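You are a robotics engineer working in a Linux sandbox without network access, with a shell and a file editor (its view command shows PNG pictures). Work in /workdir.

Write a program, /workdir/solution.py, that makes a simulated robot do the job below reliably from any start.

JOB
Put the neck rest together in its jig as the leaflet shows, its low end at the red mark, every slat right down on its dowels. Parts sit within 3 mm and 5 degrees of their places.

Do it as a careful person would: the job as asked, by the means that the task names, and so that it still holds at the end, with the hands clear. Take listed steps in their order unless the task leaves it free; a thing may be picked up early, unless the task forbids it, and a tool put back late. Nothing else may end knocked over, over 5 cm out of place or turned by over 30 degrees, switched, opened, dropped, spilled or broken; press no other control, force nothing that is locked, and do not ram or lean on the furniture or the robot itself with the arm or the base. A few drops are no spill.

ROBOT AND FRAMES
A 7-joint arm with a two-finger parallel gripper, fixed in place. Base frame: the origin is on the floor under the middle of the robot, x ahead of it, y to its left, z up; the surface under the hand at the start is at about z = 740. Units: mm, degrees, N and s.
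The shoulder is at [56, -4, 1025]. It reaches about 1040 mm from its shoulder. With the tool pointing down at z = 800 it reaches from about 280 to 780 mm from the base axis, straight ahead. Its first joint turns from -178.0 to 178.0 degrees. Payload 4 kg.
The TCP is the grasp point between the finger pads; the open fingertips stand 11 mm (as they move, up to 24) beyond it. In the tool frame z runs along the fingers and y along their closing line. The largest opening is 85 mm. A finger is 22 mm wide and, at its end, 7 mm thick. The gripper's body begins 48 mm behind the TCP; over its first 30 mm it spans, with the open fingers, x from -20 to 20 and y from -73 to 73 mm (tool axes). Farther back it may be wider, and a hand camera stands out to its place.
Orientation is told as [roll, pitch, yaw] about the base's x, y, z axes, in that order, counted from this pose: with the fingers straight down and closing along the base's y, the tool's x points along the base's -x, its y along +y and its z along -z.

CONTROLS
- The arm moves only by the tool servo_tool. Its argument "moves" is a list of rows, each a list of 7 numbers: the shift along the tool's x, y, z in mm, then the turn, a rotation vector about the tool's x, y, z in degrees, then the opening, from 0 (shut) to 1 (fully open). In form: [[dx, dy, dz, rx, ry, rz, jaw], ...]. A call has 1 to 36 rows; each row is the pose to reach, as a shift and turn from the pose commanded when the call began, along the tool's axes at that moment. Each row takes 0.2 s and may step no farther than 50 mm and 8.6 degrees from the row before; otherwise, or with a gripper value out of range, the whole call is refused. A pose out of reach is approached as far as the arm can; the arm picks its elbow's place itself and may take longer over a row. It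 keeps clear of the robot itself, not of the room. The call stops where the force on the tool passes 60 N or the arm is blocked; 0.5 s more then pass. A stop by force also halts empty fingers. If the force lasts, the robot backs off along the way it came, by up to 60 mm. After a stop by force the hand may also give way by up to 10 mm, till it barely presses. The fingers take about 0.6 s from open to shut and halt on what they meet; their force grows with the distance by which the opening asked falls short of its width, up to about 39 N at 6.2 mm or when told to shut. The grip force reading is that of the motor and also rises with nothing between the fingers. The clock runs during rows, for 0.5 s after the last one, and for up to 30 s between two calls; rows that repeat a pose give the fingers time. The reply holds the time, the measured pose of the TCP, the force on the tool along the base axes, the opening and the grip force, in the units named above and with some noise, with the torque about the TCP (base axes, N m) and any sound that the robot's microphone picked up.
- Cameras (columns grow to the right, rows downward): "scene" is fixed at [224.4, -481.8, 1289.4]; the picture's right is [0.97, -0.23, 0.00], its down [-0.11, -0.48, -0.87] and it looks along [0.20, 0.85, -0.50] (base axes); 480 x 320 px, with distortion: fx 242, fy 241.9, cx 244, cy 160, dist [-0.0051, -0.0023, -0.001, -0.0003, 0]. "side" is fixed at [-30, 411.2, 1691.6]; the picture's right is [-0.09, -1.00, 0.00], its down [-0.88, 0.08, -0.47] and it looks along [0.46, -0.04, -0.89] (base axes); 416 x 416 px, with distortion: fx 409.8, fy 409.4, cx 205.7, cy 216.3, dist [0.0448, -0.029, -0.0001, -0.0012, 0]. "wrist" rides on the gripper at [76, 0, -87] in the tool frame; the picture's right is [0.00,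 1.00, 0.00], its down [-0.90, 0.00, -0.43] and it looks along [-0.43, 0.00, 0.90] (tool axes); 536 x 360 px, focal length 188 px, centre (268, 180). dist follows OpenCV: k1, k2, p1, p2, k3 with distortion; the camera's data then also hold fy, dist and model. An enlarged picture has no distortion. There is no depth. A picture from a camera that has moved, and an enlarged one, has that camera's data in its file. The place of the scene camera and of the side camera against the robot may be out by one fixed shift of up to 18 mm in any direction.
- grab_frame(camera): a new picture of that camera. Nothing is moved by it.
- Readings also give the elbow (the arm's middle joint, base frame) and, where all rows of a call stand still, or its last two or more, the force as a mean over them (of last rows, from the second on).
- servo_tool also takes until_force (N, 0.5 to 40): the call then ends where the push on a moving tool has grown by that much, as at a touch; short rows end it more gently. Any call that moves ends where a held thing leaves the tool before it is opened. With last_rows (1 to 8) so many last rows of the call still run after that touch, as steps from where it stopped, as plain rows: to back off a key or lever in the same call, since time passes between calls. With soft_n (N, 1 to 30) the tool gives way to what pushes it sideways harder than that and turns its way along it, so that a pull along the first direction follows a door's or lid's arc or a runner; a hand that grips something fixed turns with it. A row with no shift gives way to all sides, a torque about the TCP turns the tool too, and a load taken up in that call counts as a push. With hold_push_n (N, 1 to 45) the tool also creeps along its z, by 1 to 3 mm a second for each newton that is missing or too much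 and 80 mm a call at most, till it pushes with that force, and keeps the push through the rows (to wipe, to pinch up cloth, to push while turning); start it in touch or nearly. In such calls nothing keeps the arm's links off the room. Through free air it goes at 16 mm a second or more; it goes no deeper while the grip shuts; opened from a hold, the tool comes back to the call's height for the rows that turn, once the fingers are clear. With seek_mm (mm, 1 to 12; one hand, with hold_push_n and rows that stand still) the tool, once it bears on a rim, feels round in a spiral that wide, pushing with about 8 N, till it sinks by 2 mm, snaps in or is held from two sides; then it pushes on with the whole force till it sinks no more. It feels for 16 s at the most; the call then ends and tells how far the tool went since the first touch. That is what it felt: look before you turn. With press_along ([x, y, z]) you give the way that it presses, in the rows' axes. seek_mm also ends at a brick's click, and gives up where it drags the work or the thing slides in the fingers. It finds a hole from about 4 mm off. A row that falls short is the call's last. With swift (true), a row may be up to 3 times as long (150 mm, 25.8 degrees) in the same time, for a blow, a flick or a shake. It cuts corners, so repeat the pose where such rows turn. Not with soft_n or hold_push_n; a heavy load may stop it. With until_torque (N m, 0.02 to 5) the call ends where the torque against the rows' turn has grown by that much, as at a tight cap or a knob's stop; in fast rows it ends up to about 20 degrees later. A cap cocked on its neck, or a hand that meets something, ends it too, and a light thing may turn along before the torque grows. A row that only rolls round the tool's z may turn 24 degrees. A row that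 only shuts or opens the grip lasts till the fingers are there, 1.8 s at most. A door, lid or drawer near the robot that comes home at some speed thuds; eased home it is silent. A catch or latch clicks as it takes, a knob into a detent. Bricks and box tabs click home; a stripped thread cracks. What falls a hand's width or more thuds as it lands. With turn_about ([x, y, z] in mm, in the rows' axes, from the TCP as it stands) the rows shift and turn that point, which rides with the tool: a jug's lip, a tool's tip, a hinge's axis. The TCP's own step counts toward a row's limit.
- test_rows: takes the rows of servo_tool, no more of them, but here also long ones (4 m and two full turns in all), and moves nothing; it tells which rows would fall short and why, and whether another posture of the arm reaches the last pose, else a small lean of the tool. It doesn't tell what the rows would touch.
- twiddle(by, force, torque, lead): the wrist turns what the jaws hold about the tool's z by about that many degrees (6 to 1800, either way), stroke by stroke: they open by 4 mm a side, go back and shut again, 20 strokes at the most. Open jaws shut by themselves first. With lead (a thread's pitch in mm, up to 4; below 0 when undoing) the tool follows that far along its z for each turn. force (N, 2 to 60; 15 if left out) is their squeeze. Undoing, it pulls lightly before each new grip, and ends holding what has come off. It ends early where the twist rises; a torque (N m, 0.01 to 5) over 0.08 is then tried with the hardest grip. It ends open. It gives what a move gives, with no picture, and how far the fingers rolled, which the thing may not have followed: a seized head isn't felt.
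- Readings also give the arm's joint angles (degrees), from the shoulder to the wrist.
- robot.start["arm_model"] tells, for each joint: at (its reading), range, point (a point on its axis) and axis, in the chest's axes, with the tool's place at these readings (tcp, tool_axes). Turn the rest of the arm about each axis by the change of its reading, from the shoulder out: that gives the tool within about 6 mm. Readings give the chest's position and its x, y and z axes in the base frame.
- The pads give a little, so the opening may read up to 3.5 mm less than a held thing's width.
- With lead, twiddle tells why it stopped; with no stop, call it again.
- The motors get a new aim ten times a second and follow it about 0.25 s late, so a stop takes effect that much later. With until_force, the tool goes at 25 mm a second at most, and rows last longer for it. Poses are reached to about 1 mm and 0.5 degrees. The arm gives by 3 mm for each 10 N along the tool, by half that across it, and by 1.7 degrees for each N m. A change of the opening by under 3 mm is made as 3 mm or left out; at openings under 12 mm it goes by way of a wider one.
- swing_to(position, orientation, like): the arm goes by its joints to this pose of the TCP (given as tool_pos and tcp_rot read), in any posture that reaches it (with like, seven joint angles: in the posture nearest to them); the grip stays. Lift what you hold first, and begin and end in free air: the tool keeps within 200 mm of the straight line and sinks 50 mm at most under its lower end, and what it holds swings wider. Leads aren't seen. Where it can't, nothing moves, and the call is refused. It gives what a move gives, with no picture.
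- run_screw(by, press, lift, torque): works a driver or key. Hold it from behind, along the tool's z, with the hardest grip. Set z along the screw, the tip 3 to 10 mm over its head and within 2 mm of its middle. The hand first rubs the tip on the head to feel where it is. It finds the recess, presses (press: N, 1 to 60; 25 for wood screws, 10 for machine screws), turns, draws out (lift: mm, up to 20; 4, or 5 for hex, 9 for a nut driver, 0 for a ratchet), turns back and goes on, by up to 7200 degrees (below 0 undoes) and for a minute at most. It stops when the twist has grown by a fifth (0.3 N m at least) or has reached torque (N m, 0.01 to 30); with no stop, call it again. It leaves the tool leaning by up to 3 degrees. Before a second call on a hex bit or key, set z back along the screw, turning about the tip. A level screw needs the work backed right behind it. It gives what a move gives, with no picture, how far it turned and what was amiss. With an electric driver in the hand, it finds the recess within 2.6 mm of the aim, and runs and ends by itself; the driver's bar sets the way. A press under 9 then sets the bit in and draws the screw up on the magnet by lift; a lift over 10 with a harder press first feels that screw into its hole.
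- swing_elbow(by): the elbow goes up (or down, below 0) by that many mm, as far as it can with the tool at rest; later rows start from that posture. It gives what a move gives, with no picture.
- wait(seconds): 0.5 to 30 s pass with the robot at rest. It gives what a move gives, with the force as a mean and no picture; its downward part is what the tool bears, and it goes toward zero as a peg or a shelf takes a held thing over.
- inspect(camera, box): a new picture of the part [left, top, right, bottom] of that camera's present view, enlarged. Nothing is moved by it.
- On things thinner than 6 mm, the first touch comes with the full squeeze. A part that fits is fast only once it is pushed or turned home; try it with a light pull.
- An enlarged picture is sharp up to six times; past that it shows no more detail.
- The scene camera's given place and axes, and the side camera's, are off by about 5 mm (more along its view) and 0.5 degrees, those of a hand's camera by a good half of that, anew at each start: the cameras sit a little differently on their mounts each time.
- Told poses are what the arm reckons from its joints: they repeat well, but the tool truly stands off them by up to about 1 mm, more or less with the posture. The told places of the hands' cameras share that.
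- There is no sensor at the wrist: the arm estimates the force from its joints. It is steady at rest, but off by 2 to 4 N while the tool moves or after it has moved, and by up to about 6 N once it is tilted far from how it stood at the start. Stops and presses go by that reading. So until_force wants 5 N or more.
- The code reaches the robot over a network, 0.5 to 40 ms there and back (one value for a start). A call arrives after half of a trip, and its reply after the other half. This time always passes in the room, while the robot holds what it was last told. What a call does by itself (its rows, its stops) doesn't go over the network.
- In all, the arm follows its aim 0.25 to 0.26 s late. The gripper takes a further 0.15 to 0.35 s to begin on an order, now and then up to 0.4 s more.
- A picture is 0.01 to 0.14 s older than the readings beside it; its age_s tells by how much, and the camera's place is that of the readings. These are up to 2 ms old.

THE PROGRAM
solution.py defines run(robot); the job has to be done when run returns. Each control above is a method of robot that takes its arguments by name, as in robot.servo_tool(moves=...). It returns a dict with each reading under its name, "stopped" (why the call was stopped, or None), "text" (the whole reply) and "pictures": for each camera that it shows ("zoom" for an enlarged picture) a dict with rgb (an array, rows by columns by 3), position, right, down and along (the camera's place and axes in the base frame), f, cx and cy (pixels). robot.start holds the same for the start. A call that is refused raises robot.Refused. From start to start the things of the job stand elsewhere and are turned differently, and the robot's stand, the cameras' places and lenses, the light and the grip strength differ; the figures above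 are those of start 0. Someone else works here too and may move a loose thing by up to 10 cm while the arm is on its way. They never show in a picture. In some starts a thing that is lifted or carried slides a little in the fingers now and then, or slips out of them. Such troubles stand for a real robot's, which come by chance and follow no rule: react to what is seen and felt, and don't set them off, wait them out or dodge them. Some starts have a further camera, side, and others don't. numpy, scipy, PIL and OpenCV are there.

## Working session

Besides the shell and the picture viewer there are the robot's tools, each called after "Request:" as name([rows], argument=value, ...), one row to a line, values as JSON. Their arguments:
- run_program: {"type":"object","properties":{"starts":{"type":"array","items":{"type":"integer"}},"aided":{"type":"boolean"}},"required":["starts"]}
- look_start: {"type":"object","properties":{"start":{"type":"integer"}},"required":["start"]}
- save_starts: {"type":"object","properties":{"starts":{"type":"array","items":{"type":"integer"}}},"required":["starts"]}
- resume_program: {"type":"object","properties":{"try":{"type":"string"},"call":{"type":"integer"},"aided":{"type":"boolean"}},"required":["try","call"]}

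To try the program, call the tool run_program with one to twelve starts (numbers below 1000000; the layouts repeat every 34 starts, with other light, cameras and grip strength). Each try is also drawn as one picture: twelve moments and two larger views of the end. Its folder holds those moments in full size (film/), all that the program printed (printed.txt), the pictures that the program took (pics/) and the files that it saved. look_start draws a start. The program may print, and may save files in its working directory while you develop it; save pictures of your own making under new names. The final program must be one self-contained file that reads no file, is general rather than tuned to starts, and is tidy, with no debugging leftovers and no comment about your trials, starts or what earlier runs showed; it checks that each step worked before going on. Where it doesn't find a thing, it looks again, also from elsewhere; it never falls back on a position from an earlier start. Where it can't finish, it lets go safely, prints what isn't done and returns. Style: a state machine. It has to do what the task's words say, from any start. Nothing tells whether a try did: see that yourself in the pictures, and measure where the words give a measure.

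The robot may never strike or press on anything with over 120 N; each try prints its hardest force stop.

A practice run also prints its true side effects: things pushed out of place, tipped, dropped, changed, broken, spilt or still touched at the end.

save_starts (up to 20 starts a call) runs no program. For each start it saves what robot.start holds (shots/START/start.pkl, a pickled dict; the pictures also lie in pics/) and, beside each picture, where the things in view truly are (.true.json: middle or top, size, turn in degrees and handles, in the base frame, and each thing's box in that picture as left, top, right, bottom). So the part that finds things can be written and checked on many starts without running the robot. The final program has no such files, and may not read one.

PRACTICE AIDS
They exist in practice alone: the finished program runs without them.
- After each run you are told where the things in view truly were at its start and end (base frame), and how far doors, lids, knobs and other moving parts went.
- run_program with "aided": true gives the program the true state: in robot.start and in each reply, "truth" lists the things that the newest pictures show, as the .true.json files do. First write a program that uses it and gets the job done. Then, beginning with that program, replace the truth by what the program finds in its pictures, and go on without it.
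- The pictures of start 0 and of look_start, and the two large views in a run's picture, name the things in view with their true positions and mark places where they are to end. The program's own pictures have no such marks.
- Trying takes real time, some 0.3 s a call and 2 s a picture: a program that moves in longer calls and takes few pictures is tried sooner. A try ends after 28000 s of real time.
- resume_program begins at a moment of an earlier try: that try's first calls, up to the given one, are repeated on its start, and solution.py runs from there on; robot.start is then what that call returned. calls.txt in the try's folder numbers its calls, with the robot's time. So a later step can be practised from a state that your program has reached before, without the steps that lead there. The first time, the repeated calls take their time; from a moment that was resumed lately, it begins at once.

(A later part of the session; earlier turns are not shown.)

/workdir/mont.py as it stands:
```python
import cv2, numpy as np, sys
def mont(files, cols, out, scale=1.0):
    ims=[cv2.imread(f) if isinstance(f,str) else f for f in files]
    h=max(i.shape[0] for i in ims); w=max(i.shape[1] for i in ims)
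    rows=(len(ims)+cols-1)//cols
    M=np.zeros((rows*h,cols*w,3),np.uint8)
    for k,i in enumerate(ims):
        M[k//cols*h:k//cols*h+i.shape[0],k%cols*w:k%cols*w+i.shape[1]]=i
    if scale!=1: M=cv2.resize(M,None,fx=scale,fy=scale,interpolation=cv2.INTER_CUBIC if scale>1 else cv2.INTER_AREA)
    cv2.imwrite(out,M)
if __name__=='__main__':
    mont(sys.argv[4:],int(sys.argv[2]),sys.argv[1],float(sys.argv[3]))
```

View /workdir/view/a.png

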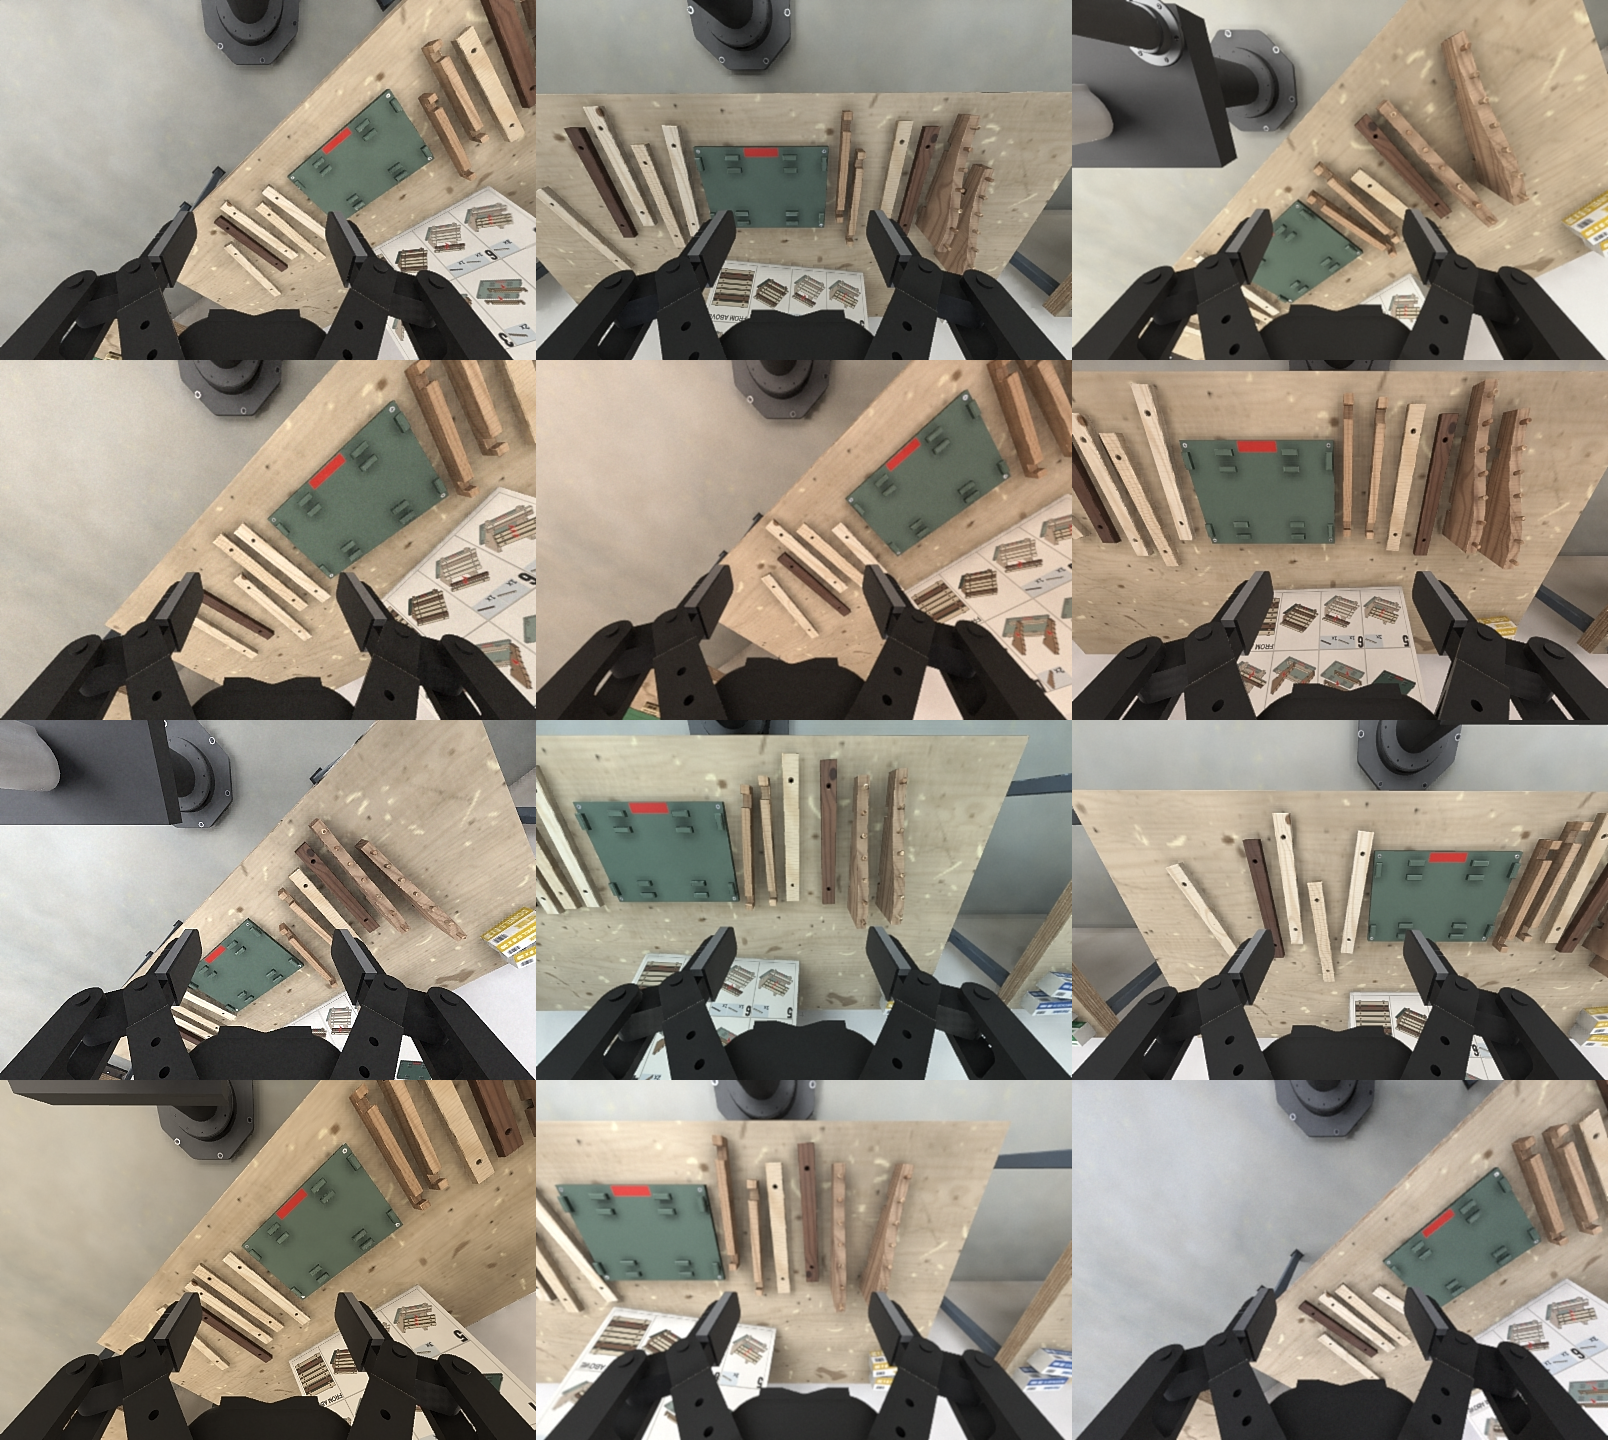

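View /workdir/view/b.png

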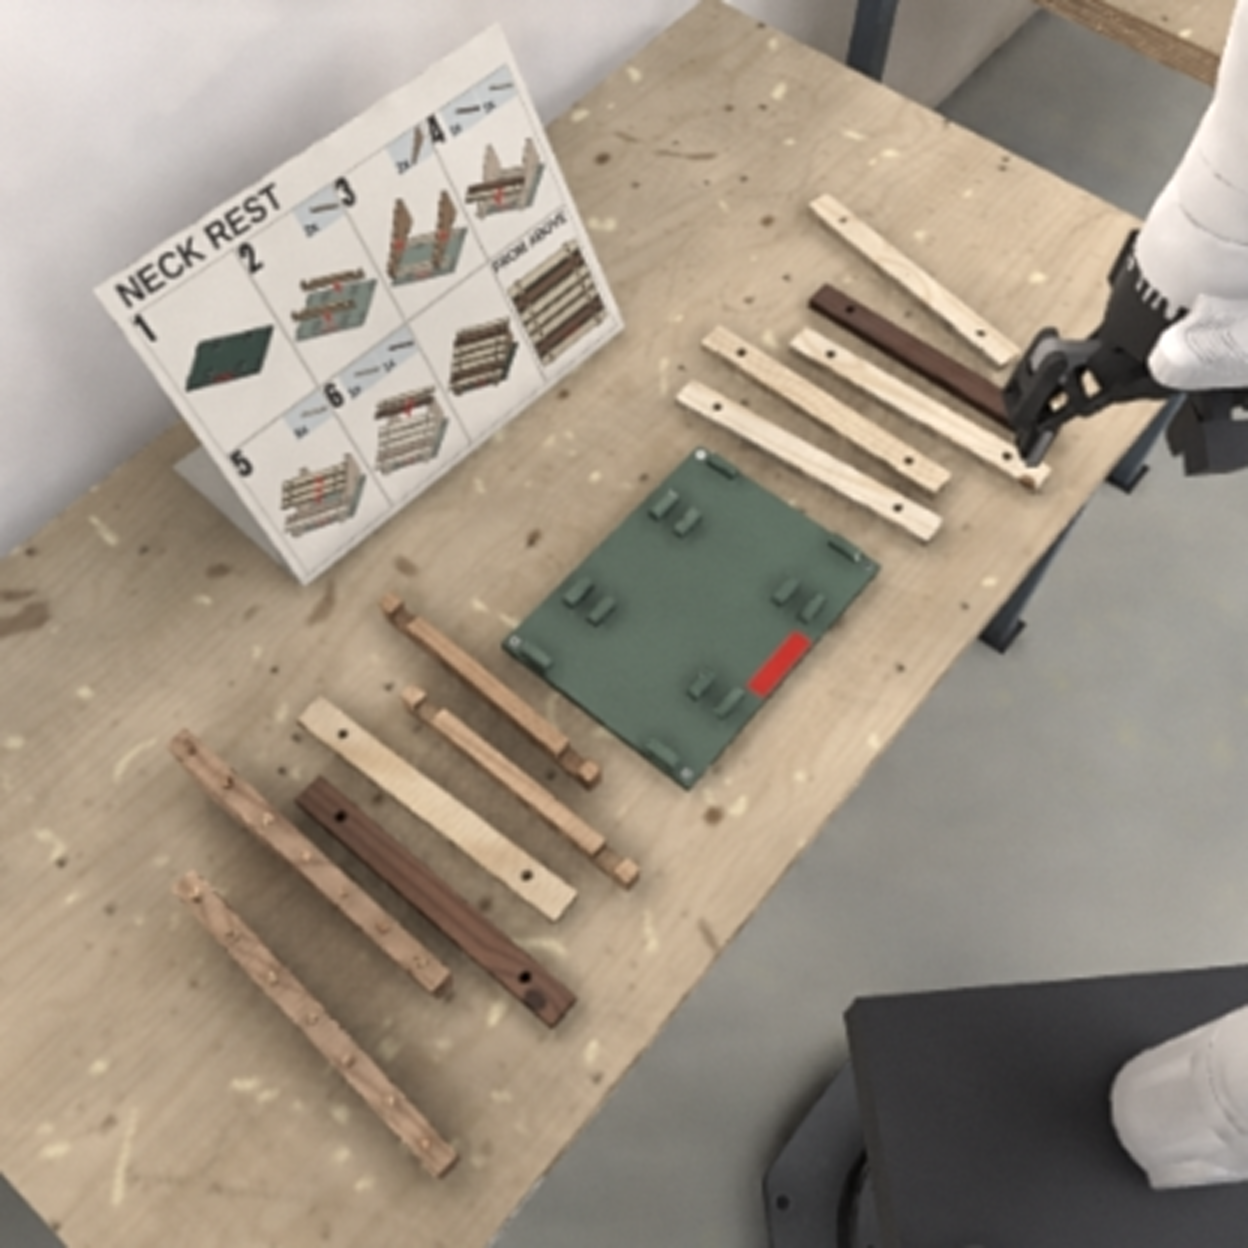

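```bash
cd /workdir; cat > solution.py <<'E'
import numpy as np, cv2, pickle
def run(robot):
    print(robot.start.get('truth'))
    for cam,box in [('side',[25,0,215,200]),('side',[30,50,120,140]),('side',[100,10,190,100]),('side',[60,110,150,200]),('side',[130,60,220,150]),('side',[160,140,300,270]),('scene',[260,85,360,165]),('scene',[140,110,260,190])]:
        r=robot.inspect(camera=cam,box=box)
        print(r['text'], {k:{a:(b if a!='rgb' else b.shape) for a,b in p.items()} for k,p in r['pictures'].items()})
    r=robot.servo_tool(moves=[[0,0,0,0,0,0,1]])
    print(r['text'], r.keys(), r['pictures'].keys())
E
```

```text
(no output)
```

Request:
run_program(starts=[0], aided=true)

```text
start 0: the program ran to its end; ended at 1 s after 9 calls; force stops 0; side effects: none; picture: runs/003_start0/film.png
truly, at the start (base frame, mm): notched stretcher middle [443.0, 486.0, 754.0], turned -137.0 degrees; notched stretcher middle [354.0, 466.0, 754.0], turned 45.0 degrees; dowelled cheek middle [291.0, 624.0, 793.0], turned -45.0 degrees; dowelled cheek middle [170.0, 617.0, 793.0], turned -49.0 degrees; pale drilled slat middle [661.0, 178.0, 747.0], turned 49.0 degrees; dark drilled slat middle [766.0, 35.0, 747.0], turned 44.0 degrees; pale drilled slat middle [719.0, 152.0, 747.0], turned 44.0 degrees; pale drilled slat middle [712.0, 61.0, 747.0], turned 46.0 degrees; pale drilled slat middle [344.0, 536.0, 747.0], turned -133.0 degrees; dark drilled slat middle [268.0, 538.0, 747.0], turned 45.0 degrees; pale drilled slat middle [877.0, 36.0, 747.0], turned 34.0 degrees
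truly, at the end (base frame, mm): notched stretcher middle [443.0, 486.0, 754.0], turned -137.0 degrees; notched stretcher middle [354.0, 466.0, 754.0], turned 45.0 degrees; dowelled cheek middle [291.0, 624.0, 793.0], turned -45.0 degrees; dowelled cheek middle [170.0, 617.0, 793.0], turned -49.0 degrees; pale drilled slat middle [661.0, 178.0, 747.0], turned 49.0 degrees; dark drilled slat middle [766.0, 35.0, 747.0], turned 44.0 degrees; pale drilled slat middle [719.0, 152.0, 747.0], turned 44.0 degrees; pale drilled slat middle [712.0, 61.0, 747.0], turned 46.0 degrees; pale drilled slat middle [344.0, 536.0, 747.0], turned -133.0 degrees; dark drilled slat middle [268.0, 538.0, 747.0], turned 45.0 degrees; pale drilled slat middle [877.0, 36.0, 747.0], turned 34.0 degrees
1.6]), 'right': array([-0.0854, -0.9963,  0.    ]), 'down': array([-0.8818,  0.0756, -0.4656]), 'along': array([ 0.4639, -0.0398, -0.885 ]), 'f': 1905.0, 'cx': 487.7, 'cy': 952.2, 'age_s': 0.11, 'rgb': (416, 416, 3)}}
4.63 times; it has an f, cx and cy of its own {'zoom': {'position': array([ -30. ,  411.2, 1691.6]), 'right': array([-0.0854, -0.9963,  0.    ]), 'down': array([-0.8818,  0.0756, -0.4656]), 'along': array([ 0.4639, -0.0398, -0.885 ]), 'f': 1898.0, 'cx': 671.7, 'cy': 490.9, 'age_s': 0.097, 'rgb': (416, 416, 3)}}
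4.64 times; it has an f, cx and cy of its own {'zoom': {'position': array([ -30. ,  411.2, 1691.6]), 'right': array([-0.0854, -0.9963,  0.    ]), 'down': array([-0.8818,  0.0756, -0.4656]), 'along': array([ 0.4639, -0.0398, -0.885 ]), 'f': 1899.8, 'cx': 349.7, 'cy': 721.7, 'age_s': 0.107, 'rgb': (416, 416, 3)}}
2.97 times; it has an f, cx and cy of its own {'zoom': {'position': array([ -30. ,  411.2, 1691.6]), 'right': array([-0.0854, -0.9963,  0.    ]), 'down': array([-0.8818,  0.0756, -0.4656]), 'along': array([ 0.4639, -0.0398, -0.885 ]), 'f': 1219.0, 'cx': 135.7, 'cy': 241.4, 'age_s': 0.104, 'rgb': (416, 416, 3)}}
4.00 times; it has an f, cx and cy of its own {'zoom': {'position': array([ 224.4, -481.8, 1289.4]), 'right': array([ 0.9729, -0.2313,  0.    ]), 'down': array([-0.1146, -0.482 , -0.8687]), 'along': array([ 0.2009,  0.8451, -0.4954]), 'f': 967.0, 'cx': -24.2, 'cy': 299.7, 'age_s': 0.116, 'rgb': (320, 480, 3)}}
4.00 times; it has an f, cx and cy of its own {'zoom': {'position': array([ 224.4, -481.8, 1289.4]), 'right': array([ 0.9729, -0.2313,  0.    ]), 'down': array([-0.1146, -0.482 , -0.8687]), 'along': array([ 0.2009,  0.8451, -0.4954]), 'f': 967.0, 'cx': 415.9, 'cy': 199.8, 'age_s': 0.093, 'rgb': (320, 480, 3)}}
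time: 1.4
tool_pos: [417.6, 75.1, 1087.0]
tcp_rot: [0.1, -0.1, 0.0]
contact_force: [0.1, -0.1, -0.2]
mean force: [0.04, 0.1, -0.13]
moment: [0.02, 0.01, -0.01]
gripper_width: 85.2
grasp_force: 0.0
joint angles: [-43.5, 23.1, -79.3, 89.5, 22.7, 86.1, 143.5]
elbow: [167.8, -116.9, 1414.0]
joints allow a turn about the tool's z of: [340.0, -70.0]
chest position: [-0.0, -0.1, 1024.9]
chest axes: [[1.0, 0.0, 0.0], [0.0, 1.0, 0.0], [0.0, 0.0, 1.0]] dict_keys(['stopped', 'text', 'time', 'tool_pos', 'tcp_rot', 'contact_force', 'mean force', 'moment', 'gripper_width', 'grasp_force', 'joint angles', 'elbow', "joints allow a turn about the tool's z of", 'chest position', 'chest axes', 'truth', 'pictures']) dict_keys([])
```

```bash
cd /workdir; ls -R runs/003_start0; cat runs/003_start0/calls.txt; python3 mont.py view/a.png 3 1.4 runs/003_start0/pics/00[1-8]*zoom.png
```

```text
runs/003_start0:
calls.txt
film
film.png
pics
printed.txt
solution.py

runs/003_start0/film:
00_0s.png
01_0s.png
02_0s.png
03_0s.png
04_0s.png
05_0s.png
06_1s.png
07_1s.png
08_1s.png
09_1s.png
10_1s.png
11_1s.png

runs/003_start0/pics:
000_scene.json
000_scene.png
000_side.json
000_side.png
000_wrist.json
000_wrist.png
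001_zoom.json
001_zoom.png
002_zoom.json
002_zoom.png
003_zoom.json
003_zoom.png
004_zoom.json
004_zoom.png
005_zoom.json
005_zoom.png
006_zoom.json
006_zoom.png
007_zoom.json
007_zoom.png
008_zoom.json
008_zoom.png
1 0.0 s inspect
2 0.0 s inspect
3 0.0 s inspect
4 0.1 s inspect
5 0.1 s inspect
6 0.1 s inspect
7 0.1 s inspect
8 0.1 s inspect
9 1.4 s servo_tool
```

View /workdir/view/a.png

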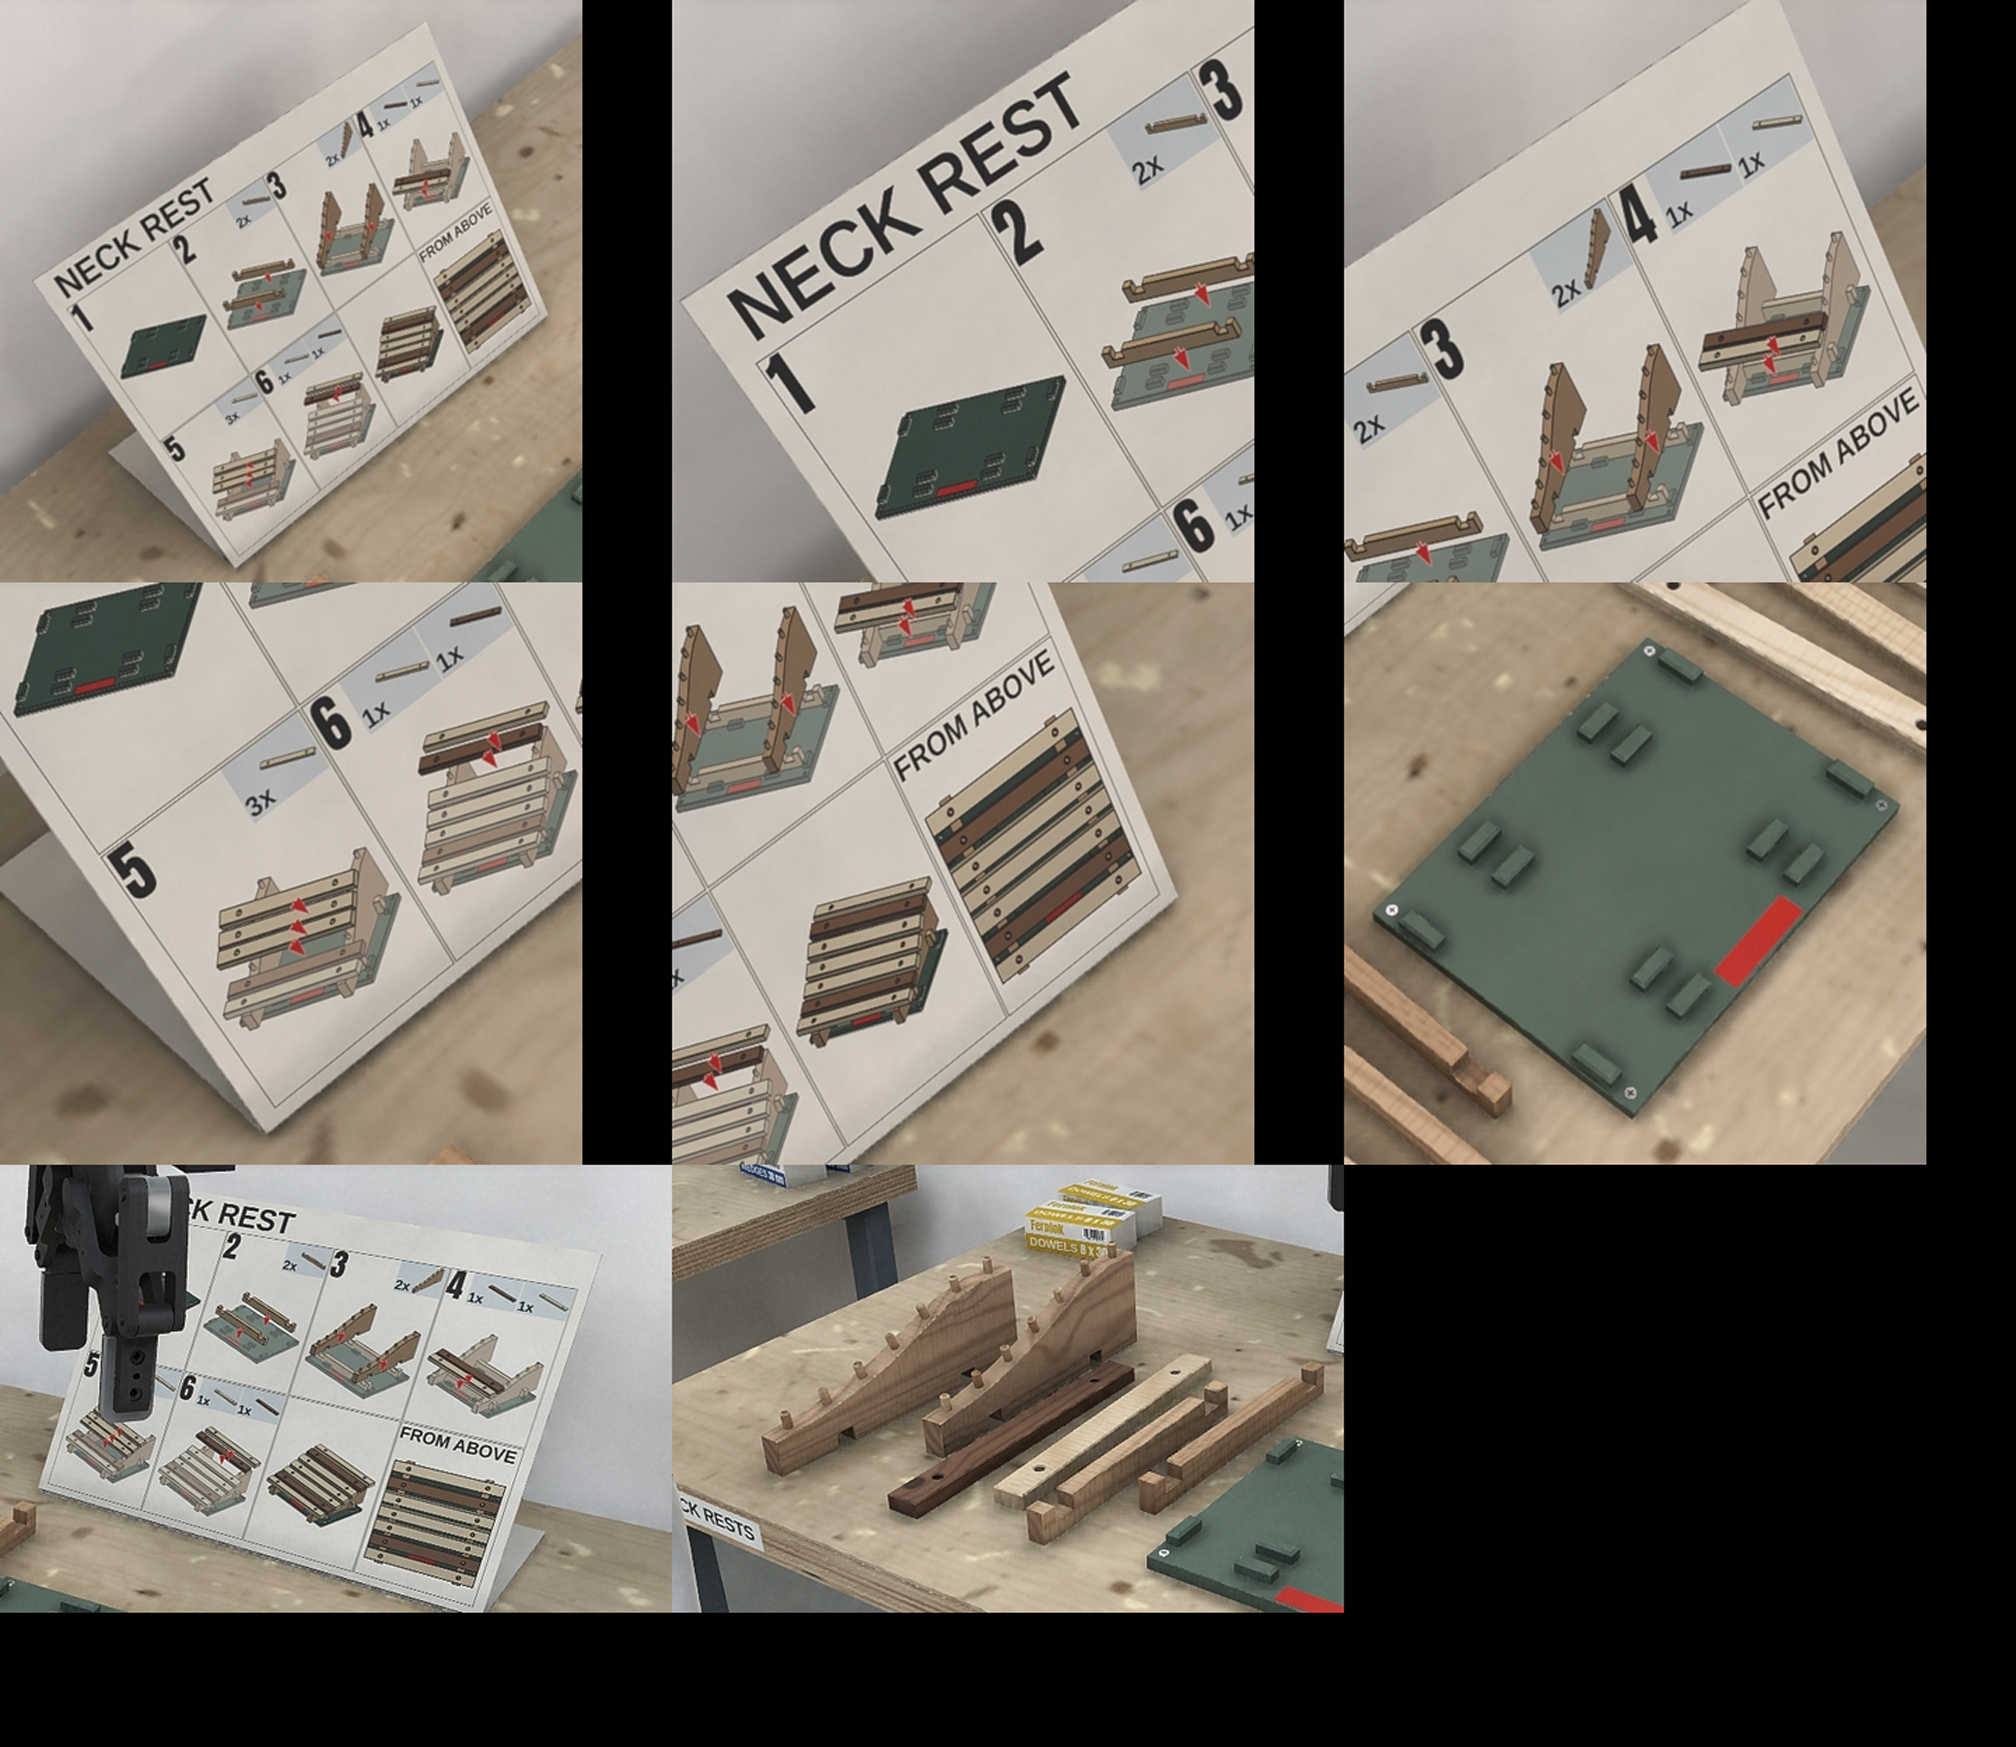

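View /workdir/runs/003_start0/film.png

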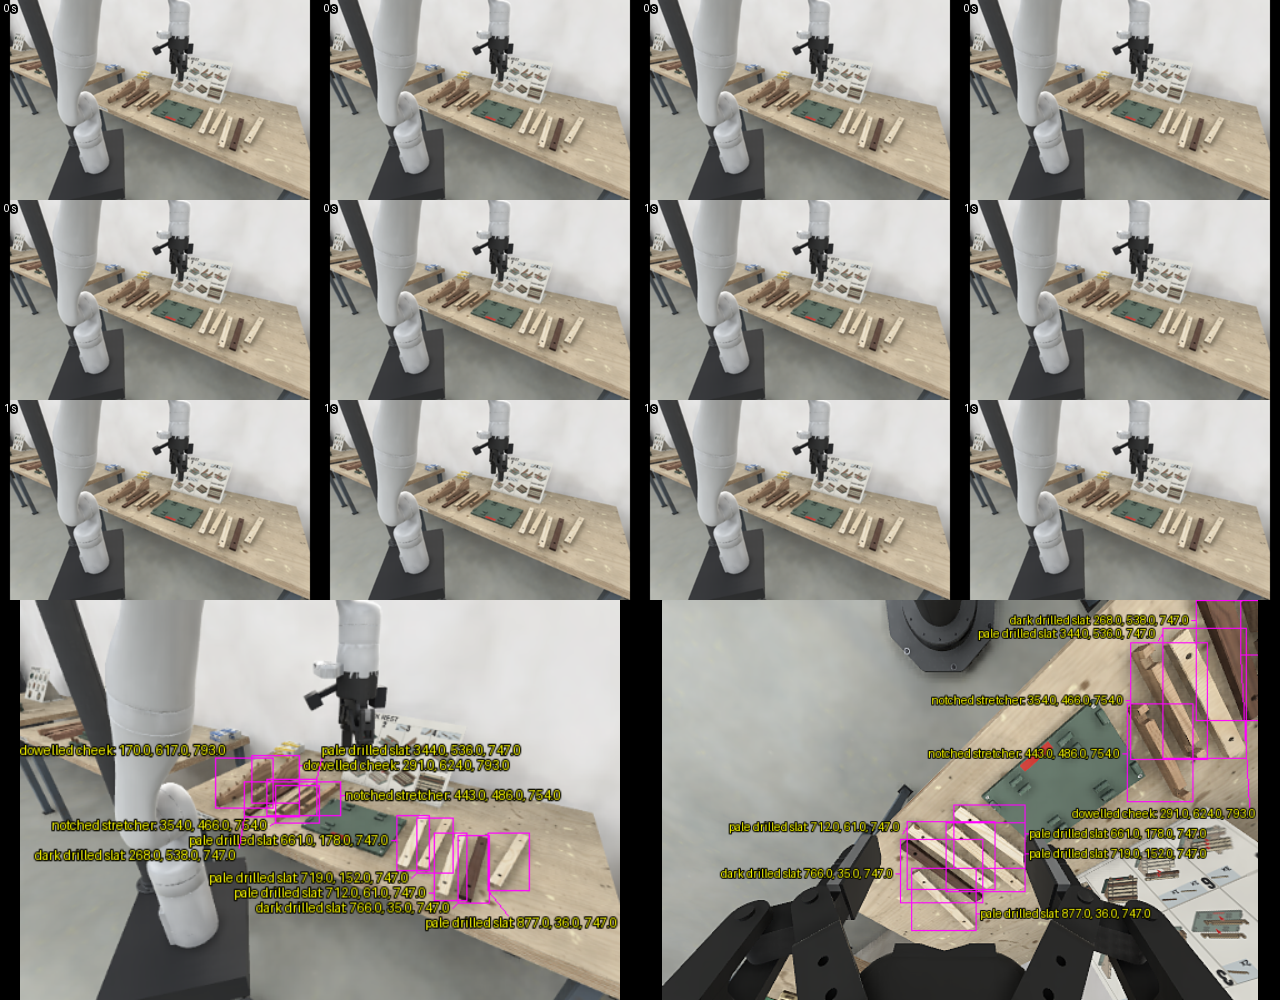

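```bash
cd /workdir; python3 mont.py view/a.png 5 0.95 shots/{1..20}/pics/000_side.png;  python3 mont.py view/b.png 4 1 shots/{1..16}/pics/000_scene.png; ls shots/*/pics/000_side.png | wc -l
```

```text
34
```

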